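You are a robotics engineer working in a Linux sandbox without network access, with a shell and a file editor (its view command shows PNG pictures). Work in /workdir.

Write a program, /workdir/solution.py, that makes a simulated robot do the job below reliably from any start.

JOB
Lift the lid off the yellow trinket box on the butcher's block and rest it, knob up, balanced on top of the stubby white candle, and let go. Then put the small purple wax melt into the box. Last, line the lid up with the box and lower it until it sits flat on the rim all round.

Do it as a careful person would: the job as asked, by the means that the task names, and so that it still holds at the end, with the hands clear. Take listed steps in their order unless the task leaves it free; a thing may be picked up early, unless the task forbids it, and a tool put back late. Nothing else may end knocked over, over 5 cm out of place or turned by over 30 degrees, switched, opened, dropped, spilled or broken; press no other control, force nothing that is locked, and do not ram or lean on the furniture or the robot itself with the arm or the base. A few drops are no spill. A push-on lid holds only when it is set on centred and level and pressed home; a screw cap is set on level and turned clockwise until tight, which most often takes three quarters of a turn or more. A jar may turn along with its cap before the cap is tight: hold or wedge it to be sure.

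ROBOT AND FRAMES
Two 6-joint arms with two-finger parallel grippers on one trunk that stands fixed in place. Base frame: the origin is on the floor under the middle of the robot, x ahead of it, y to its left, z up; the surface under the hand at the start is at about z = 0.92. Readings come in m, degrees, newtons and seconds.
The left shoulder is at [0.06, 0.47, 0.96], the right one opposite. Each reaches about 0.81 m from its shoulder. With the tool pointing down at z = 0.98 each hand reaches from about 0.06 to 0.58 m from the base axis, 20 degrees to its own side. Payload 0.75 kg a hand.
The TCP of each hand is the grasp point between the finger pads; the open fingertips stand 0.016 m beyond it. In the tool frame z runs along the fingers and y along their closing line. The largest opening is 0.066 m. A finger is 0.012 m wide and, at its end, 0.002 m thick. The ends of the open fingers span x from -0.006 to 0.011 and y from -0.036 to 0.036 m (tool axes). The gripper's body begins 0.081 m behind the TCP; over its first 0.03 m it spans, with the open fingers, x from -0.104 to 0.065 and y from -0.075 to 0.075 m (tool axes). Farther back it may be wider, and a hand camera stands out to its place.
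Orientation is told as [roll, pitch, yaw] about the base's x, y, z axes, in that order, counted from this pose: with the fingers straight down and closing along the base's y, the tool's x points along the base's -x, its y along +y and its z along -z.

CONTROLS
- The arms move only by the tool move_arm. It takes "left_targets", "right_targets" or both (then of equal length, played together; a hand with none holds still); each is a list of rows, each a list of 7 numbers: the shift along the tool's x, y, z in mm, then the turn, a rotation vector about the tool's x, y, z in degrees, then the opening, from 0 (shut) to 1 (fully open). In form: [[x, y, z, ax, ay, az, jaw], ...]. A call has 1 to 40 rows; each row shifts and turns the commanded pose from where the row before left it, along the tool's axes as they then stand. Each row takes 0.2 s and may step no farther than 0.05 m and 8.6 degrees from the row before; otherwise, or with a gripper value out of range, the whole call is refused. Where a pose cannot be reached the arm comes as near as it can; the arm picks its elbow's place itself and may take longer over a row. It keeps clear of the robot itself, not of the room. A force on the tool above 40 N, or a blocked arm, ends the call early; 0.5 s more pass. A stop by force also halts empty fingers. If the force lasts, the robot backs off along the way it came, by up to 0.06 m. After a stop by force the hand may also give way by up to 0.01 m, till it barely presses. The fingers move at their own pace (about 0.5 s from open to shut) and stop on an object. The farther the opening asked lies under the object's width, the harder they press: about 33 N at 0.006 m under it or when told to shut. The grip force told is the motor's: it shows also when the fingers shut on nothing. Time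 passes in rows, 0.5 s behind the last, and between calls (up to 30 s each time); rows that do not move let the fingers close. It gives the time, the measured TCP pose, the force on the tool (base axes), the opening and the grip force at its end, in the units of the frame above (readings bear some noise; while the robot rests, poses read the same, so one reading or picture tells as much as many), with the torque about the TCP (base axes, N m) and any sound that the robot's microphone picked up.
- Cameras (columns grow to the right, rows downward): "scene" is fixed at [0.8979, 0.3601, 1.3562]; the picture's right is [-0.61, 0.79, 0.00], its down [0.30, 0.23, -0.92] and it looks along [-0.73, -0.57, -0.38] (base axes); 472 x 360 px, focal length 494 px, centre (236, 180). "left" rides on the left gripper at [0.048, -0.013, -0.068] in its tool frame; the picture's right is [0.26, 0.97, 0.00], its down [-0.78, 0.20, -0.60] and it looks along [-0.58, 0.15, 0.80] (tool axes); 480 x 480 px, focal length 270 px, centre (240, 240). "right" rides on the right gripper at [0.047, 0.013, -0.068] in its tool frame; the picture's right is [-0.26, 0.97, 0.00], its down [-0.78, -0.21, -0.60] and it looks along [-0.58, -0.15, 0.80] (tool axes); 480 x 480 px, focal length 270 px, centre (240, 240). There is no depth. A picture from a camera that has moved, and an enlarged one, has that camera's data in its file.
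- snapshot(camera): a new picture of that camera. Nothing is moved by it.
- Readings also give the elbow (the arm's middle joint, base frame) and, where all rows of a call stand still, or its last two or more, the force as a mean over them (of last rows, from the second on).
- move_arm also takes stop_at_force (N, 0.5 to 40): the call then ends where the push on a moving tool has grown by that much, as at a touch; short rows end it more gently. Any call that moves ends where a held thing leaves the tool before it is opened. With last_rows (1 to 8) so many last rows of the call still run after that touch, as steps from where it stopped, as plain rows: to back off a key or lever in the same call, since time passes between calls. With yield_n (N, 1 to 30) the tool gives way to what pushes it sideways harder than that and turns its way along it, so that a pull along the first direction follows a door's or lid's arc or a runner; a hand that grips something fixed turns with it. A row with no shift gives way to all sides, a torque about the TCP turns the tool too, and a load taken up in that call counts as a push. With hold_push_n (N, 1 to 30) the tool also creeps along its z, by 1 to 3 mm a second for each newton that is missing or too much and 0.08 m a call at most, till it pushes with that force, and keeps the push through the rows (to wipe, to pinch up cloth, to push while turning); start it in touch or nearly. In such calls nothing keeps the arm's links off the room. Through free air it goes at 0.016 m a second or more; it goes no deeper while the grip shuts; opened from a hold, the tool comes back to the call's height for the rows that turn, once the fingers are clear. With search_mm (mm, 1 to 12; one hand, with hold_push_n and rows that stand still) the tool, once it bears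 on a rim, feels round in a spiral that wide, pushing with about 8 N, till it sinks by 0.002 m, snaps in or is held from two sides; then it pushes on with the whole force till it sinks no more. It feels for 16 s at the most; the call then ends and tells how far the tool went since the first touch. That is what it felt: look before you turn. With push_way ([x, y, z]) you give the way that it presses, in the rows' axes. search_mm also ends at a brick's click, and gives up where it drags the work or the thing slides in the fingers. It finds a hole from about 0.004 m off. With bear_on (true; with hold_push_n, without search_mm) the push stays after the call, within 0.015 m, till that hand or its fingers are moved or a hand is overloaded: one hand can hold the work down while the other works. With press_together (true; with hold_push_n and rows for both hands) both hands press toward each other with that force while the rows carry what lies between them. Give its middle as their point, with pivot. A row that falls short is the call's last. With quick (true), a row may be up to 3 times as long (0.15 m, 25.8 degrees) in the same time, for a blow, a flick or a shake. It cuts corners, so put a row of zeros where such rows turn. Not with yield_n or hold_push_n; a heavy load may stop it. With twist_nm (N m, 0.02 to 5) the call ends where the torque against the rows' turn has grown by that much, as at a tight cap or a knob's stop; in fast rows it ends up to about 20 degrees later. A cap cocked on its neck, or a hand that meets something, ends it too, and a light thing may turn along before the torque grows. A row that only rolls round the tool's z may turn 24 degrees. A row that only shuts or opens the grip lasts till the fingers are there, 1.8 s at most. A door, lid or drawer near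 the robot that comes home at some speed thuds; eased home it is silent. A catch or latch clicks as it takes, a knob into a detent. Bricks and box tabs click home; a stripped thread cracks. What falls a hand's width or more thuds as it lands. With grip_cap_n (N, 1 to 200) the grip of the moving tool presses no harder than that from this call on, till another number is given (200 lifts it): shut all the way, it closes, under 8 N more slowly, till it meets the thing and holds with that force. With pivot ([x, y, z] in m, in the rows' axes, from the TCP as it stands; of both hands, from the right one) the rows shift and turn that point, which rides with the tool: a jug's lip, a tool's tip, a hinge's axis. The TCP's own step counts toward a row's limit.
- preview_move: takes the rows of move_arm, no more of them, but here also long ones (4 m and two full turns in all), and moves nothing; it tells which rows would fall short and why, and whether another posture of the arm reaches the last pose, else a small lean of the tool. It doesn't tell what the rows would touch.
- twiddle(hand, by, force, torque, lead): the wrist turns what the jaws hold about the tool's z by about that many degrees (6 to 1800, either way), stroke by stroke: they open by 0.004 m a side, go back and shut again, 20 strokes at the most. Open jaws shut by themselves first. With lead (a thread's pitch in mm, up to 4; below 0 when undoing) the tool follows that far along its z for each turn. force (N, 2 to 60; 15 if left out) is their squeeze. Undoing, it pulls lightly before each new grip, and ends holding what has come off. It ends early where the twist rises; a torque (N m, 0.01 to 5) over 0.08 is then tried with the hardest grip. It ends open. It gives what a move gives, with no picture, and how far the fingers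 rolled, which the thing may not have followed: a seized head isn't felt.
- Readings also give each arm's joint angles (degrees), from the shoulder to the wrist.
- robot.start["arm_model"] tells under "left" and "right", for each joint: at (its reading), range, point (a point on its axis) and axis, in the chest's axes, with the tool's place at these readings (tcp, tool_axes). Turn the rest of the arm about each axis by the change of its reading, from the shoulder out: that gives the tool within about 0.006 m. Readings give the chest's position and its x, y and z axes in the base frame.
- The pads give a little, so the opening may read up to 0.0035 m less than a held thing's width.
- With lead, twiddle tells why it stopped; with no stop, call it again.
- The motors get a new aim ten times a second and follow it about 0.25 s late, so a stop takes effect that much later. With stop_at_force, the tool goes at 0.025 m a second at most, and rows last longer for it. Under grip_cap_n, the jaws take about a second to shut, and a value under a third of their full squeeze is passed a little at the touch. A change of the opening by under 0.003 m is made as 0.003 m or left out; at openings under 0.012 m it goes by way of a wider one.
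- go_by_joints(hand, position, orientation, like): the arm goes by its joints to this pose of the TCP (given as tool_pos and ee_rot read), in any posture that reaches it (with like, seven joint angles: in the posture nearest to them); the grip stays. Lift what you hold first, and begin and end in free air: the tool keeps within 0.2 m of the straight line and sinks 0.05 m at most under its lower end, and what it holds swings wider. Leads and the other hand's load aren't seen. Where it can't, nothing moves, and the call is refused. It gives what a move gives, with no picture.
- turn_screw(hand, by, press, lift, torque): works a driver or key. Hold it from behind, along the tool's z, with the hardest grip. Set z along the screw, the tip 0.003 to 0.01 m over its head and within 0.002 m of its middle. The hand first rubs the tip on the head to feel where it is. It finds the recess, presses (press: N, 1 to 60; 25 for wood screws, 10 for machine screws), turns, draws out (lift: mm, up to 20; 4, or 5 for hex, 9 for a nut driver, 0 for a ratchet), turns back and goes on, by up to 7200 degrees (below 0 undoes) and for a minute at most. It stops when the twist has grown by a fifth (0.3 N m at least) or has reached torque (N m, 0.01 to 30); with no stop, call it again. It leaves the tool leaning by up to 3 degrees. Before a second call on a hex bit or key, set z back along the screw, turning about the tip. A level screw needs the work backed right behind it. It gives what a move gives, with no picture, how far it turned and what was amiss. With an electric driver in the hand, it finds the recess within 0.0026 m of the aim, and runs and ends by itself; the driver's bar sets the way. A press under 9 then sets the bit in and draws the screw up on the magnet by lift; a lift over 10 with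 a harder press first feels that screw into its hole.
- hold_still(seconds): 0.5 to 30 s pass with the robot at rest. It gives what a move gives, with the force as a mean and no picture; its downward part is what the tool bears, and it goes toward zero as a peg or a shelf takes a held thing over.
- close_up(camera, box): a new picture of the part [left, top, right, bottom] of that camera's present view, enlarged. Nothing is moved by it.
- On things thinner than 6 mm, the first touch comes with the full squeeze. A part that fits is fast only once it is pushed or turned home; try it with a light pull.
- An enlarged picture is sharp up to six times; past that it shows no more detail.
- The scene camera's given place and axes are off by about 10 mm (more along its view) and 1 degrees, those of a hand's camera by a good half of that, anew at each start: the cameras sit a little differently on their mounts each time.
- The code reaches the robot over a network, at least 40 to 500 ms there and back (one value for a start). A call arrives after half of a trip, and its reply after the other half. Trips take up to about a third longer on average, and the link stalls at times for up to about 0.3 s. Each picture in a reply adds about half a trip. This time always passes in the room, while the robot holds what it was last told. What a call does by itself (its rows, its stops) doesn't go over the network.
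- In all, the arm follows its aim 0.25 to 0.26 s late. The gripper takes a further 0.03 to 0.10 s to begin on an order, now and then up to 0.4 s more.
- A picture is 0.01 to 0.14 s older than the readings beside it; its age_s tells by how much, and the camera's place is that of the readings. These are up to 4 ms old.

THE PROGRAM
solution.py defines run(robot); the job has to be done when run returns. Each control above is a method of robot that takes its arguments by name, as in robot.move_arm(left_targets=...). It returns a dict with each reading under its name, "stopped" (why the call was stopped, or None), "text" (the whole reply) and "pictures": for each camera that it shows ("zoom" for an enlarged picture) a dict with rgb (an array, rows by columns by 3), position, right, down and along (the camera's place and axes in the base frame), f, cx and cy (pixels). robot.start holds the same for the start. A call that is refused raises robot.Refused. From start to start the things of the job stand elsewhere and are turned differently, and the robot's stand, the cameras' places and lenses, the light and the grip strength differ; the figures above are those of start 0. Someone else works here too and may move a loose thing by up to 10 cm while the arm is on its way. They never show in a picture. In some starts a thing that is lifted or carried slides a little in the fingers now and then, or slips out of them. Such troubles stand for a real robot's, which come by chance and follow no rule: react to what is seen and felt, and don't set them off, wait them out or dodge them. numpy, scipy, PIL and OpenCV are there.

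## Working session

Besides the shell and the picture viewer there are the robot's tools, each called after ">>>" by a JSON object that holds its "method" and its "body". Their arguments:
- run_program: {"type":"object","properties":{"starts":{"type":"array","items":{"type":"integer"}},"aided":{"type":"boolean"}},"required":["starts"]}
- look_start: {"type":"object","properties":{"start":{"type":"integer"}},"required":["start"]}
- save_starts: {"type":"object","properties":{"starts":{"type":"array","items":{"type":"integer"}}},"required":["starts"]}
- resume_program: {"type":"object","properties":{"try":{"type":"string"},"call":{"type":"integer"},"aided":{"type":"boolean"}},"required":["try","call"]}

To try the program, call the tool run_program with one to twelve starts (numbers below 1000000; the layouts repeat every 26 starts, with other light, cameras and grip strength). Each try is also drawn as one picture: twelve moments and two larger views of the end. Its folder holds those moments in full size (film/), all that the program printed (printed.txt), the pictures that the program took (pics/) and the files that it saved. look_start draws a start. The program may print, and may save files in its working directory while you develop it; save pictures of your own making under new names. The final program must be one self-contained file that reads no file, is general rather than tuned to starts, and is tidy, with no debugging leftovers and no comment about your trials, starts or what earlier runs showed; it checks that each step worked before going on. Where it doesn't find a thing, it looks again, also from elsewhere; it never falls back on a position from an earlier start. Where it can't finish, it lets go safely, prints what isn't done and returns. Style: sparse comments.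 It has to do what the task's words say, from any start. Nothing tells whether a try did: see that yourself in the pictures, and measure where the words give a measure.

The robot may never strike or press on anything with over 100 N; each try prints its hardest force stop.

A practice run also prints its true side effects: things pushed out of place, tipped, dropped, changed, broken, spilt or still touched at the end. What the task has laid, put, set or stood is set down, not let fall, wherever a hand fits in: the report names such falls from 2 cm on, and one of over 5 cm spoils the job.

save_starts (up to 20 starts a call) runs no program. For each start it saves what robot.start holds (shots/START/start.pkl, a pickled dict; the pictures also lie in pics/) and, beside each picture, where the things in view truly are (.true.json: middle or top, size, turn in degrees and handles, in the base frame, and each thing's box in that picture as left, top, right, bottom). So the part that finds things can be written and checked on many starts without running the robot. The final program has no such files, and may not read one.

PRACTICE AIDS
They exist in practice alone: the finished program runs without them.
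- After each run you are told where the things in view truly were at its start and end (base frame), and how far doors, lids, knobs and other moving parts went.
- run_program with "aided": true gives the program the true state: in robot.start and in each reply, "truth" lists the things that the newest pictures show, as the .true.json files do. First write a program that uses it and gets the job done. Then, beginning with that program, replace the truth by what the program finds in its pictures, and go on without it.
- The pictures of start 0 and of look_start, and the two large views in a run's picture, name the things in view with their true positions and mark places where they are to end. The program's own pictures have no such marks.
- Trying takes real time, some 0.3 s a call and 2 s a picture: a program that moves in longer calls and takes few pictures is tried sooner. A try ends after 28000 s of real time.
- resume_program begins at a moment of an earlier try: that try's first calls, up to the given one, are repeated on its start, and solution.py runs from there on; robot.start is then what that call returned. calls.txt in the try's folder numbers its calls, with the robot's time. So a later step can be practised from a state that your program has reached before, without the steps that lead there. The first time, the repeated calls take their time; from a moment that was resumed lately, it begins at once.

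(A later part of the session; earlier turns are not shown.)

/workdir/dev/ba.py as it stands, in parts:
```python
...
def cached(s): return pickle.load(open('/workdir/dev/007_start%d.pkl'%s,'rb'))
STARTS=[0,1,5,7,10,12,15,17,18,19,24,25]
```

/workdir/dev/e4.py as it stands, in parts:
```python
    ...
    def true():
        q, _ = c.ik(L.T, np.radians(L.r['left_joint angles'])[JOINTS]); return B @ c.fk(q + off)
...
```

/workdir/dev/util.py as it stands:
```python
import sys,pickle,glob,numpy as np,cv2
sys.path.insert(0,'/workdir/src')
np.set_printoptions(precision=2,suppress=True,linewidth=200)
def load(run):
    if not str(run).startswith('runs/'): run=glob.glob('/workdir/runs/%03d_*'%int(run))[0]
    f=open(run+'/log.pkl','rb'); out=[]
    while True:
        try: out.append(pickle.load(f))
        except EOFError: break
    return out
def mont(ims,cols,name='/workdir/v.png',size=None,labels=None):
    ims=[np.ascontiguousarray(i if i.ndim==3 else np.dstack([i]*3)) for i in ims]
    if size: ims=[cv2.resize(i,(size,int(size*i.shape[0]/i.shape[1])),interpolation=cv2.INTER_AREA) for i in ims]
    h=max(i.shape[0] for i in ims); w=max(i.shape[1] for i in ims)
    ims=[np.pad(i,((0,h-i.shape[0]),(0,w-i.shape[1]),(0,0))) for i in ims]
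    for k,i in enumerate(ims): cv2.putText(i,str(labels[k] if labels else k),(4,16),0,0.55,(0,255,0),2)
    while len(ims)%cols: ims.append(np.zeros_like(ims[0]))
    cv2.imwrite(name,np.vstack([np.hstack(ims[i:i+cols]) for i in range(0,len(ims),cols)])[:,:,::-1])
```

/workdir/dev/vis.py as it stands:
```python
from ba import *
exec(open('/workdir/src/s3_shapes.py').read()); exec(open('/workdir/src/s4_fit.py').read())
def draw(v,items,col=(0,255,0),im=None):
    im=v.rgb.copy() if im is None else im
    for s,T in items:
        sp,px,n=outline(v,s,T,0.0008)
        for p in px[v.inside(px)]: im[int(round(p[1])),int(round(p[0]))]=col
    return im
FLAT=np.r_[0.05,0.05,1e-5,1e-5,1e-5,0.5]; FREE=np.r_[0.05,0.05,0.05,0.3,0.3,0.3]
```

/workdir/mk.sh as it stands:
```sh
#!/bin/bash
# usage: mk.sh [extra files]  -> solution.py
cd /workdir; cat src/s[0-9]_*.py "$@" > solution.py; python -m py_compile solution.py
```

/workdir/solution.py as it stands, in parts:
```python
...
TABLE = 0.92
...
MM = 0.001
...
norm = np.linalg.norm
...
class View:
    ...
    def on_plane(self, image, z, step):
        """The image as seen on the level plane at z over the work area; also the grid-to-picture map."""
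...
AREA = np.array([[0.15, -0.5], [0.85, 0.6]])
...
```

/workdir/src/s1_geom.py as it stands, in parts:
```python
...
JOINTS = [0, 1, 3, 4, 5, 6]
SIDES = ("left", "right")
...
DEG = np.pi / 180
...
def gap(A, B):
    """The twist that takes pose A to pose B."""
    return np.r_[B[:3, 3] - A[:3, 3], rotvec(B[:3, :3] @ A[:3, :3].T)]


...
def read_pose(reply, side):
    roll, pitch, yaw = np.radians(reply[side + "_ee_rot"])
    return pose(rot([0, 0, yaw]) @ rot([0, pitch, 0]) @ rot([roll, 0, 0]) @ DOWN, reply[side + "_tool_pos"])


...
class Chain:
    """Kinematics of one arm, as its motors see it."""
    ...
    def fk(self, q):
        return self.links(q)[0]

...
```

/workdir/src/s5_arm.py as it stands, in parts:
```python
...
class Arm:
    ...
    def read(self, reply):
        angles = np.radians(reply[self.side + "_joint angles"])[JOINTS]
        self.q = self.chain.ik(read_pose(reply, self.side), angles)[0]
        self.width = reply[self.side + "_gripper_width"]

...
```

```bash
cd /workdir && cat runs/009_start1/printed.txt
```

```text
zero   dq [-0.01 -0.05  0.06  0.01 -0.01 -0.01] dT [-0.1  0.2  0.1] [0. 0. 0.] lead [ 0.07 -1.59  0.23 -0.65 -0.58  0.3 ]
zero   dq [-0.01 -0.02  0.03  0.01 -0.01 -0.01] dT [0.  0.1 0. ] [0. 0. 0.] lead [ 0.08 -1.57  0.2  -0.65 -0.57  0.31]
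zero   dq [-0.02 -0.03  0.03  0.01  0.   -0.02] dT [-0.   0.2  0.1] [0. 0. 0.] lead [ 0.1  -1.54  0.17 -0.67 -0.57  0.33]
mid    dq [-0.05 -0.03  0.05  0.38 -0.12 -0.11] dT [-0.3 -0.5  0.2] [-0.29  0.15 -0.06] lead [ 0.05 -0.61 -0.07 -0.52 -0.14  0.14]
zero   dq [ 0.01 -0.    0.   -0.09 -0.    0.14] dT [0.1 0.1 0. ] [-0.  -0.   0.1] lead [ 0.04 -0.61 -0.08 -0.44 -0.13  0.01]
zero   dq [-0.01 -0.02  0.03  0.01 -0.01 -0.01] dT [0.  0.1 0. ] [0. 0. 0.] lead [ 0.05 -0.59 -0.1  -0.44 -0.12  0.02]
zero   dq [-0.01 -0.02  0.03  0.01 -0.01 -0.01] dT [-0.   0.1 -0. ] [0. 0. 0.] lead [ 0.06 -0.57 -0.13 -0.45 -0.11  0.03]
zero   dq [-0.02  0.   -0.02  0.01  0.02 -0.02] dT [0.1 0.1 0.1] [0. 0. 0.] lead [ 0.08 -0.58 -0.11 -0.46 -0.14  0.05]
hold   dq [-0.01 -0.02  0.03  0.01 -0.01 -0.01] dT [0.  0.1 0. ] [0. 0. 0.] lead [ 0.09 -0.56 -0.13 -0.47 -0.13  0.06]
hold   dq [-0.02 -0.07  0.13  0.01 -0.06 -0.02] dT [-0.1  0.3 -0.1] [0. 0. 0.] lead [ 0.1  -0.49 -0.26 -0.49 -0.07  0.08]
jaw    dq [-0.01 -0.02  0.03  0.01  0.09 -0.01] dT [-0.2  0.3 -0.2] [ 0.07  0.07 -0.  ] lead [ 0.11 -0.47 -0.29 -0.49 -0.16  0.09]
jaw    dq [ 0.02 -0.03  0.07 -0.14 -0.25  0.1 ] dT [ 0.4 -0.2  0.3] [-0.09 -0.2   0.06] lead [ 0.09 -0.44 -0.36 -0.35  0.09 -0.01]
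jaw    dq [-0.04 -0.   -0.06  0.11  0.37 -0.17] dT [-0.5  0.7 -0.3] [ 0.21  0.21 -0.1 ] lead [ 0.13 -0.44 -0.3  -0.46 -0.28  0.16]
jaw    dq [ 0.02  0.02  0.02  0.24 -0.13  0.1 ] dT [-0.4 -0.9 -0. ] [-0.29  0.15  0.05] lead [ 0.11 -0.45 -0.32 -0.7  -0.15  0.06]
tiny   dq [-0.   -0.06  0.13  0.   -0.16 -0.  ] dT [ 0.  -0.   0.1] [-0.07 -0.07 -0.  ] lead [ 0.11 -0.37 -0.44 -0.7   0.01  0.06]
tiny   dq [-0.    0.   -0.02 -0.    0.02  0.  ] dT [ 0.  -0.   0.1] [0. 0. 0.] lead [ 0.11 -0.39 -0.42 -0.7  -0.01  0.06]
tiny   dq [-0.02  0.05 -0.15 -0.24  0.09 -0.1 ] dT [0.8 0.5 0.3] [ 0.22 -0.22 -0.04] lead [ 0.13 -0.43 -0.27 -0.46 -0.1   0.17]
tiny   dq [ 0.    0.   -0.06 -0.    0.06  0.  ] dT [0.  0.  0.3] [0. 0. 0.] lead [ 0.13 -0.45 -0.21 -0.46 -0.16  0.17]
tiny   dq [-0.   -0.03  0.01 -0.    0.02  0.  ] dT [-0.1  0.1  0.2] [0. 0. 0.] lead [ 0.13 -0.4  -0.22 -0.46 -0.18  0.16]
tiny   dq [ 0.02 -0.03 -0.01 -0.01  0.04  0.02] dT [-0.2 -0.   0.3] [0. 0. 0.] lead [ 0.11 -0.39 -0.21 -0.45 -0.22  0.14]
tiny   dq [ 0.    0.04 -0.14 -0.    0.1   0.  ] dT [ 0.1 -0.1  0.4] [0. 0. 0.] lead [ 0.11 -0.41 -0.07 -0.45 -0.32  0.14]
tiny   dq [-0.03  0.02 -0.09  0.02 -0.03 -0.03] dT [ 0.4 -0.1  0.5] [-0.07 -0.07  0.  ] lead [ 0.14 -0.45  0.02 -0.47 -0.29  0.17]
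sh+    dq [ 0.04  0.   -0.02 -0.16  0.02  0.13] dT [0.  0.  0.1] [ 0.05 -0.05  0.06] lead [ 0.1  -0.15  0.04 -0.31 -0.3   0.05]
sh+    dq [-0.04  0.05 -0.12  0.1   0.17 -0.16] dT [-0.   0.1 -0. ] [ 0.07  0.07 -0.1 ] lead [ 0.13  0.09  0.16 -0.42 -0.48  0.21]
sh+    dq [-0.   -0.03  0.12  0.01 -0.39 -0.01] dT [ 0.5 -0.5  0.3] [-0.21 -0.21  0.  ] lead [ 0.13  0.42  0.05 -0.42 -0.09  0.22]
sh+    dq [ 0.03  0.28 -0.01  0.02  0.03  0.09] dT [ 0.1 -0.6 -2.9] [0.16 0.27 0.04] lead [ 0.11  0.45  0.06 -0.44 -0.12  0.13]
sh+    dq [ 0.    0.22 -0.07  0.04 -0.14  0.05] dT [ 0.6 -0.8 -1.4] [-0.05  0.05  0.04] lead [ 0.1   0.53  0.13 -0.49  0.02  0.08]
sh+    dq [ 0.02  0.55  0.08 -0.02  0.27  0.03] dT [ 0.  -0.2 -7. ] [ 0.64  0.64 -0.  ] lead [ 0.08  0.28  0.05 -0.46 -0.25  0.05]
sh+    dq [-0.01 -0.02  0.11  0.01 -0.29 -0.02] dT [ 0.4 -0.3  0. ] [-0.14 -0.14 -0.  ] lead [ 0.09  0.6  -0.06 -0.47  0.05  0.07]
sh+    dq [-0.02  0.27  0.28  0.14 -0.15 -0.1 ] dT [ 0.  -0.3 -4.6] [ 0.23  0.34 -0.06] lead [ 0.11  0.62 -0.34 -0.61  0.19  0.17]
el+    dq [-0.01  0.01  0.53 -0.16 -0.24  0.01] dT [-0.1  0.9 -3.5] [0.32 0.1  0.02] lead [ 0.12  0.62 -0.57 -0.44  0.43  0.16]
el+    dq [-0.03  0.08 -0.07 -0.03  0.2  -0.08] dT [ 0.1  0.4 -0.7] [ 0.2   0.08 -0.04] lead [ 0.14  0.54 -0.2  -0.41  0.24  0.24]
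el+    dq [ 0.01  0.01 -0.01  0.04  0.09  0.06] dT [-0.3  0.  -0.3] [0.02 0.13 0.04] lead [ 0.13  0.52  0.11 -0.45  0.15  0.17]
el+    dq [ 0.01  0.1   0.11 -0.01  0.29  0.02] dT [-0.7  0.6 -2.5] [0.35 0.35 0.  ] lead [ 0.12  0.42  0.3  -0.44 -0.14  0.16]
el+    dq [ 0.01  0.07  0.32 -0.01  0.01  0.01] dT [-0.6  0.5 -3.1] [ 0.28  0.28 -0.  ] lead [ 0.12  0.36  0.27 -0.43 -0.15  0.15]
el+    dq [-0.02 -0.03  0.63  0.18 -0.2  -0.05] dT [-1.1  0.6 -3.9] [ 0.17  0.4  -0.02] lead [ 0.13  0.38 -0.05 -0.61  0.05  0.19]
el+    dq [-0.01  0.06  0.2  -0.17  0.04  0.01] dT [-0.   0.8 -2.2] [0.33 0.1  0.02] lead [ 0.14  0.32  0.05 -0.44  0.02  0.18]
el+    dq [ 0.02 -0.06  0.69 -0.01 -0.23  0.02] dT [-1.1  0.9 -3.9] [0.28 0.28 0.  ] lead [ 0.12  0.38 -0.34 -0.43  0.24  0.16]
```

```bash
cd /workdir
cat > dev/t6.py <<'EOF'
from vis import *
def height_map(views, step=2 * MM):
    mean = lambda image: cv2.blur(image, (11, 11))
    flats = []
    for view in views:
        grey = np.log(view.rgb.mean(axis=2, dtype=np.float32) + 10)
        flat = cv2.GaussianBlur(view.on_plane(cv2.GaussianBlur(grey, (0, 0), 0.8), TABLE, step)[0], (0, 0), 0.8)
        seen = cv2.erode((flat > 2).astype(np.uint8), np.ones((17, 17))) > 0
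        detail = flat - cv2.GaussianBlur(flat, (0, 0), 2.5)
        flats.append(detail * seen / np.sqrt(cv2.blur(detail ** 2, (7, 7)) + 1e-5))
    bare = [np.zeros(f.shape, np.uint8) for f in flats]
    for i, a in enumerate(flats):
        for j, b in enumerate(flats[:i]):
            if norm(views[i].T[:3, 3] - views[j].T[:3, 3]) > 0.06:
                alike = mean(a * b) > 0.75 * np.sqrt(mean(a * a) * mean(b * b)) + 0.02
                bare[i] |= alike
                bare[j] |= alike
    bare = [cv2.erode(b, np.ones((3, 3))) for b in bare]
    height, standing = np.zeros(flats[0].shape), np.ones(flats[0].shape, bool)
    for z in np.arange(0.01, 0.151, 0.01):
        for view, mask in zip(views, bare):
            k = (view.T[2, 3] - TABLE) / (view.T[2, 3] - TABLE - z)
            foot = (view.T[:2, 3] - AREA[0]) / step
            M = np.c_[np.eye(2) * k, foot * (1 - k)]
            if k > 0:
                standing &= cv2.warpAffine(mask, M, mask.shape[::-1], flags=cv2.INTER_NEAREST | cv2.WARP_INVERSE_MAP) == 0
        height[standing] = z
    return height, bare
if __name__=='__main__':
  ims=[]
  for s in STARTS:
    rig,V,T=cached(s); t=time.time(); H,bare=height_map(rig.views); print(s,time.time()-t)
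    im=cv2.applyColorMap((H/0.15*255).astype(np.uint8),cv2.COLORMAP_TURBO)[...,::-1].copy()
    for n,t in T.items():
        if 'centre' in t: cv2.circle(im,tuple(((np.array(t['centre'][:2])-AREA[0])/0.002).astype(int).tolist()),3,(255,255,255),-1)
    ims.append(im)
  mont(ims,6,labels=STARTS)
EOF
python dev/t6.py
```

```text
0 0.27157115936279297
1 0.26230382919311523
5 0.25626277923583984
7 0.26670193672180176
10 0.26706743240356445
12 0.3023397922515869
15 0.2963721752166748
17 0.28286147117614746
18 0.2919442653656006
19 0.2869224548339844
24 0.2629058361053467
25 0.28607964515686035/workdir/dev/t6.py:15: RuntimeWarning: invalid value encountered in sqrt
  alike = mean(a * b) > 0.75 * np.sqrt(mean(a * a) * mean(b * b)) + 0.02
```

View /workdir/v.png

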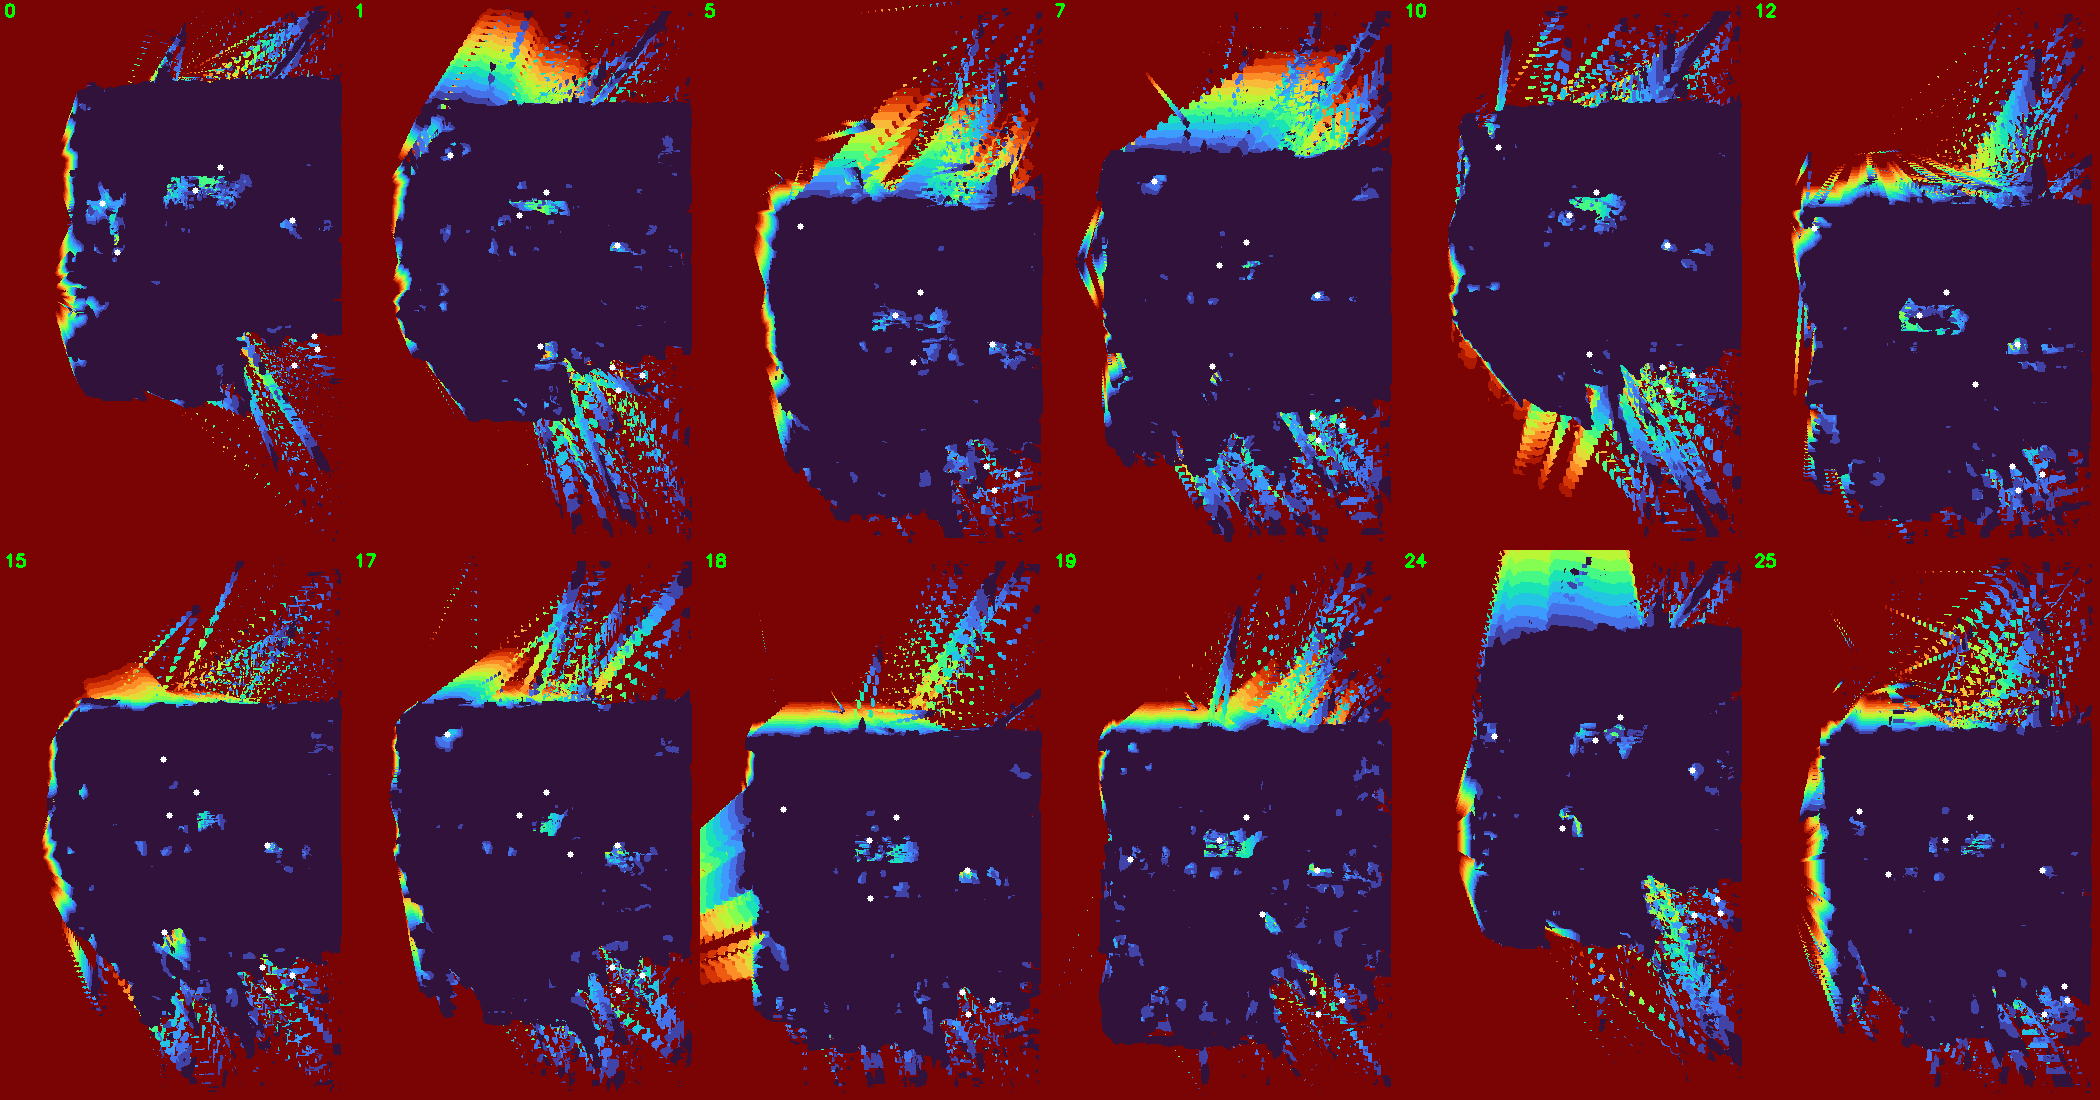

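```bash
cd /workdir && cat > dev/t7.py <<'EOF'
from t6 import *
rig,V,T=cached(17); H,bare=height_map(rig.views); ims=[]
for v,b in zip(rig.views,bare):
    im=v.on_plane(v.rgb,TABLE,0.002)[0].copy(); im[b>0,1]+=60; ims.append(im[100:500])
mont(ims[:18],6,labels=[v.camera for v in rig.views])
EOF
python dev/t7.py
```

```text
/workdir/dev/t6.py:15: RuntimeWarning: invalid value encountered in sqrt
  alike = mean(a * b) > 0.75 * np.sqrt(mean(a * a) * mean(b * b)) + 0.02
```

View /workdir/v.png

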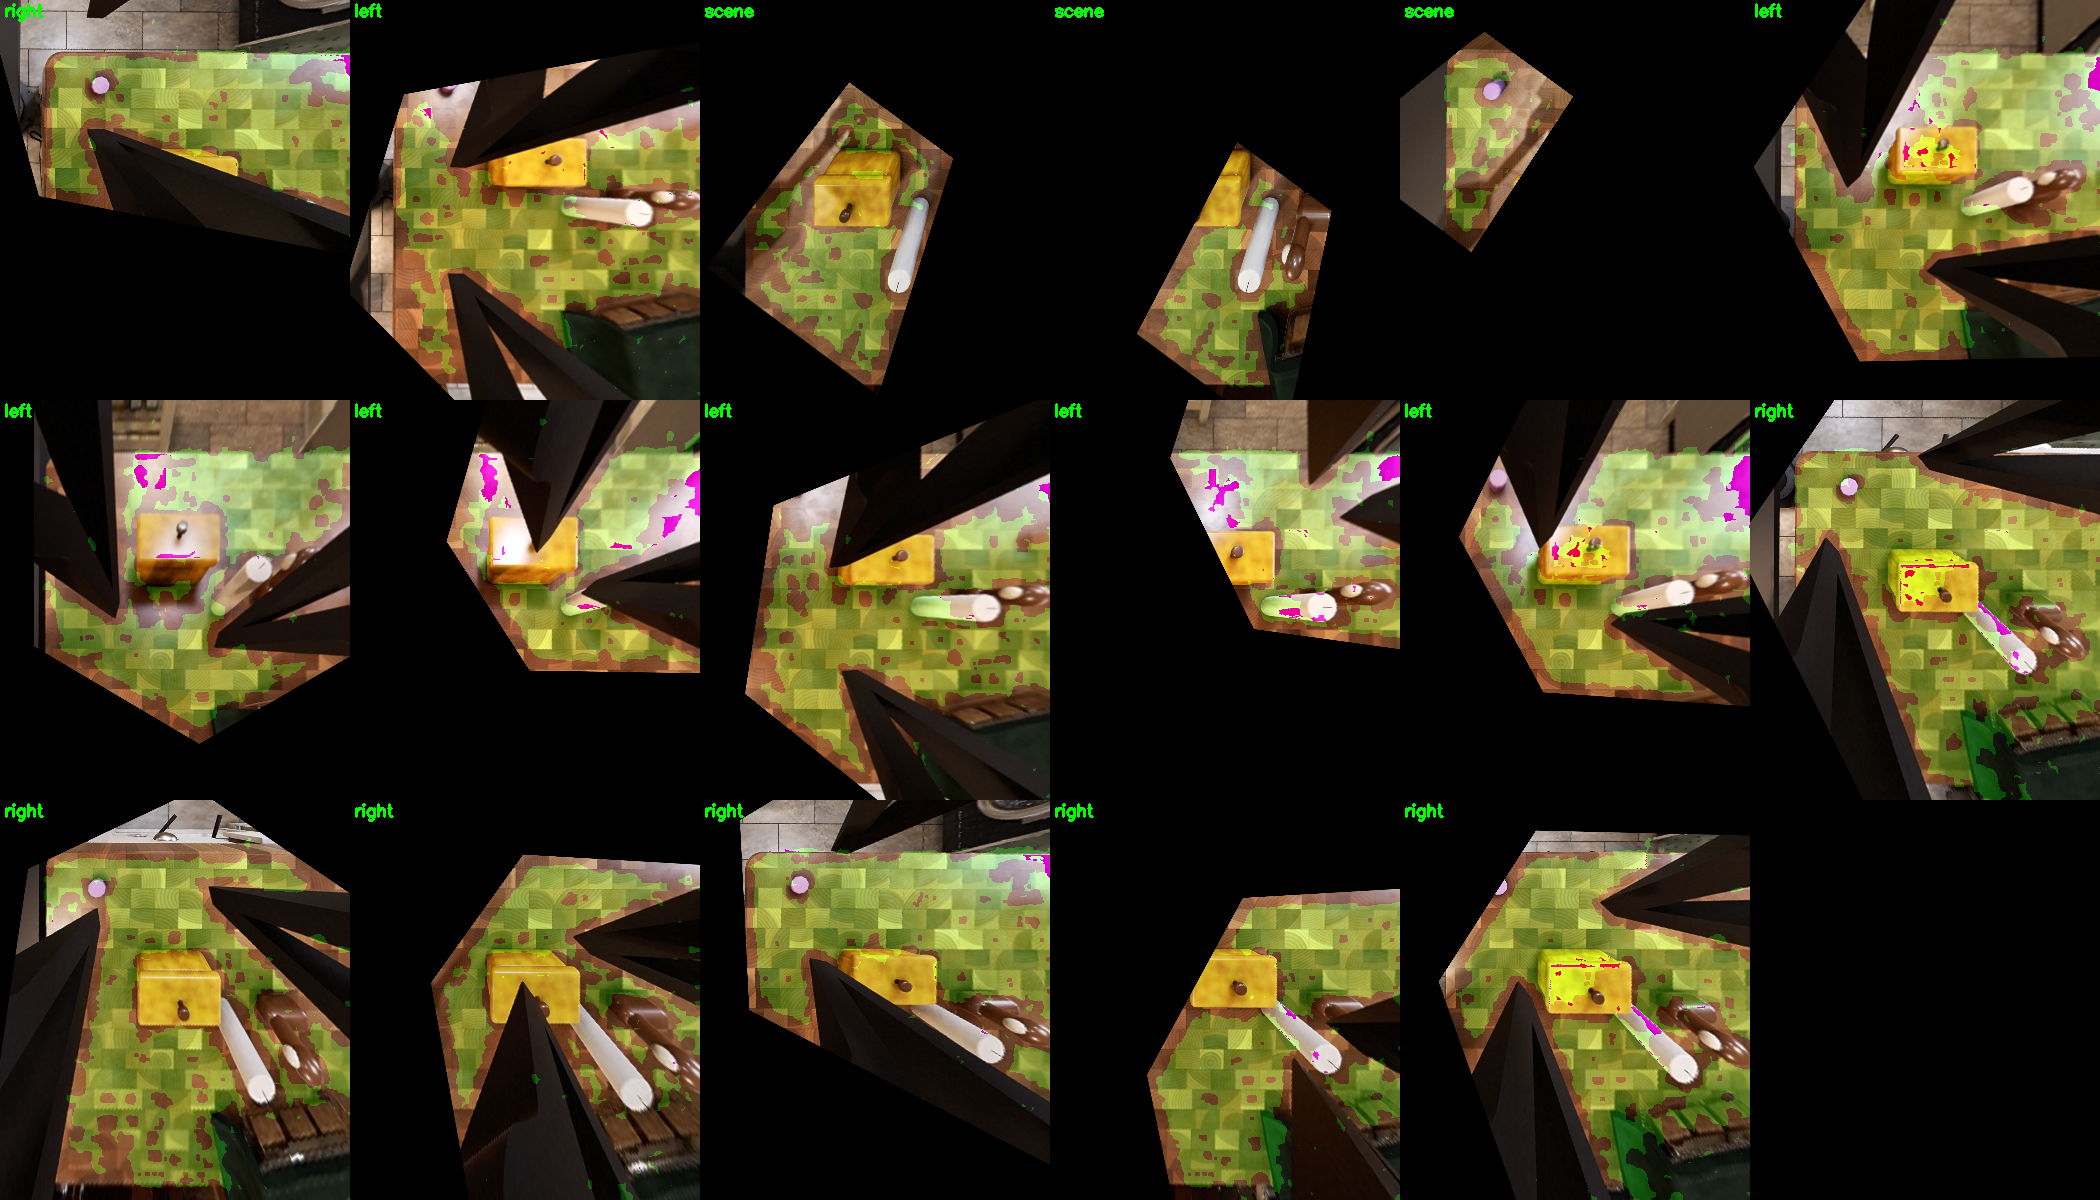

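```bash
cd /workdir && python - <<'EOF'
s=open('dev/t6.py').read()
s=s.replace("if norm(views[i].T[:3, 3] - views[j].T[:3, 3]) > 0.06:","if views[i].camera != views[j].camera:")
s=s.replace("alike = mean(a * b) > 0.75 * np.sqrt(mean(a * a) * mean(b * b)) + 0.02","alike = mean(a * b) > 0.7 * np.sqrt(np.abs(mean(a * a) * mean(b * b))) + 0.02")
s=s.replace("bare = [cv2.erode(b, np.ones((3, 3))) for b in bare]","bare = [cv2.erode(cv2.medianBlur(b, 15), np.ones((3, 3))) for b in bare]")
open('dev/t6.py','w').write(s)
EOF
python dev/t6.py >/dev/null
```

```text
(no output)
```

View /workdir/v.png

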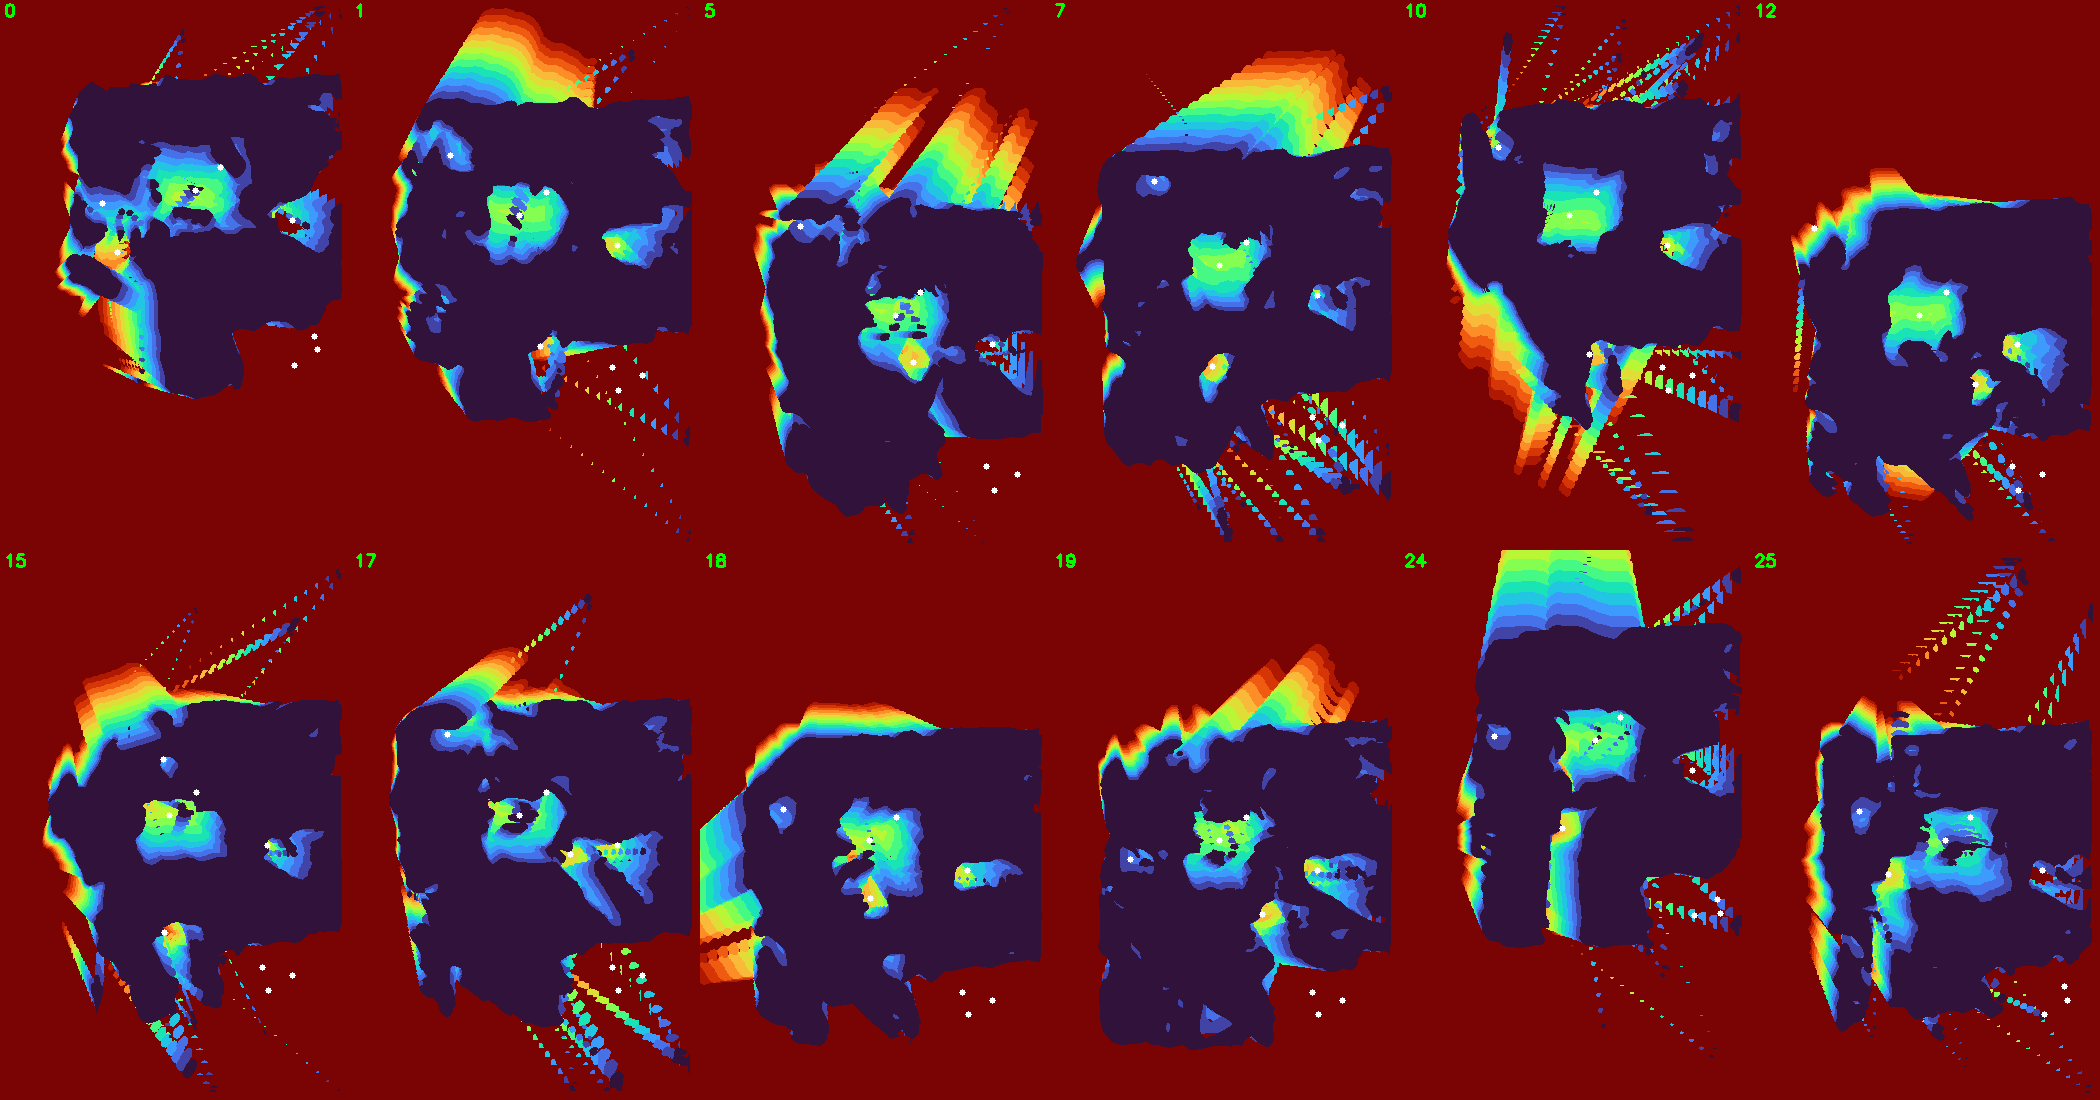

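```bash
cd /workdir && python - <<'EOF'
import json
for f in ['shots/0/pics/000_scene.true.json','shots/8/pics/000_left.true.json']:
    try:
        for t in json.load(open(f)): print(t)
    except Exception as e: print(e)
EOF
ls shots/0 shots/0/pics; cat > dev/t8.py <<'EOF'
from ba import *
for run in sorted(glob.glob('runs/008_*')):
    L=load(run); st=L[0][2]; ch={s:Chain(st,s) for s in SIDES}; E={s:[] for s in SIDES}
    for n,k,r in L[1:]:
        s='left' if 'left_targets' in k else 'right'
        E[s].append(gap(ch[s].fk(np.radians(r[s+'_joint angles'])[JOINTS]),read_pose(r,s))/([MM]*3+[DEG]*3))
    for s in SIDES: print(run,s,np.mean(E[s],0),np.std(E[s],0))
print(st['arm_model']['left'])
EOF
python dev/t8.py
```

```text
time_s
things
time_s
things
shots/0:
pics
start.pkl

shots/0/pics:
000_left.json
000_left.png
000_left.true.json
000_right.json
000_right.png
000_right.true.json
000_scene.json
000_scene.png
000_scene.true.json
runs/008_start1 left [ 0.09  0.1  -0.02  0.   -0.    0.02] [0.24 0.23 0.4  0.04 0.05 0.05]
runs/008_start1 right [ 0.03  0.11 -0.09 -0.01  0.01  0.02] [0.32 0.23 0.3  0.05 0.05 0.05]
runs/008_start12 left [ 0.07  0.06  0.02 -0.   -0.01  0.01] [0.2  0.19 0.44 0.05 0.06 0.04]
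runs/008_start12 right [ 0.08 -0.03  0.13  0.   -0.   -0.  ] [0.24 0.27 0.3  0.05 0.04 0.05]
runs/008_start19 left [ 0.06  0.23  0.15 -0.   -0.01  0.  ] [0.17 0.22 0.36 0.05 0.05 0.05]
runs/008_start19 right [ 0.02  0.15  0.02  0.01  0.01 -0.  ] [0.27 0.3  0.27 0.04 0.05 0.06]
runs/008_start8 left [ 0.25 -0.06 -0.03  0.    0.02  0.  ] [0.27 0.22 0.4  0.06 0.04 0.05]
runs/008_start8 right [ 0.25 -0.26  0.18  0.01 -0.02 -0.01] [0.21 0.24 0.36 0.05 0.05 0.05]
{'at': [59.61, 9.64, 0.0, 60.71, -0.11, 110.18, 59.55], 'range': [[-175.0, 175.0], [-104.0, 70.0], [0.0, 0.0], [2.0, 178.0], [-175.0, 175.0], [-105.0, 126.0], [-175.0, 175.0]], 'point': [[0.06, 0.47, -0.0481], [0.06, 0.47, 0.0], [0.06, 0.47, 0.0], [0.1151, 0.376, 0.2858], [0.2104, 0.2136, 0.3531], [0.258, 0.1323, 0.3867], [0.2577, 0.1333, 0.2819]], 'axis': [[0.0, 0.0, -1.0], [0.8626, 0.5059, 0.0], [0.0, 0.0, 0.0], [0.8626, 0.5059, 0.0], [-0.4764, 0.8123, -0.3363], [0.8623, 0.5065, 0.0018], [0.0031, -0.0089, 1.0]], 'slides': [False, False, False, False, False, False, False], 'tcp': [0.2575, 0.1341, 0.187], 'tool_axes': [[-1.0, -0.0004, 0.0023], [-0.0004, 1.0, 0.0089], [-0.0023, 0.0089, -1.0]]}
```

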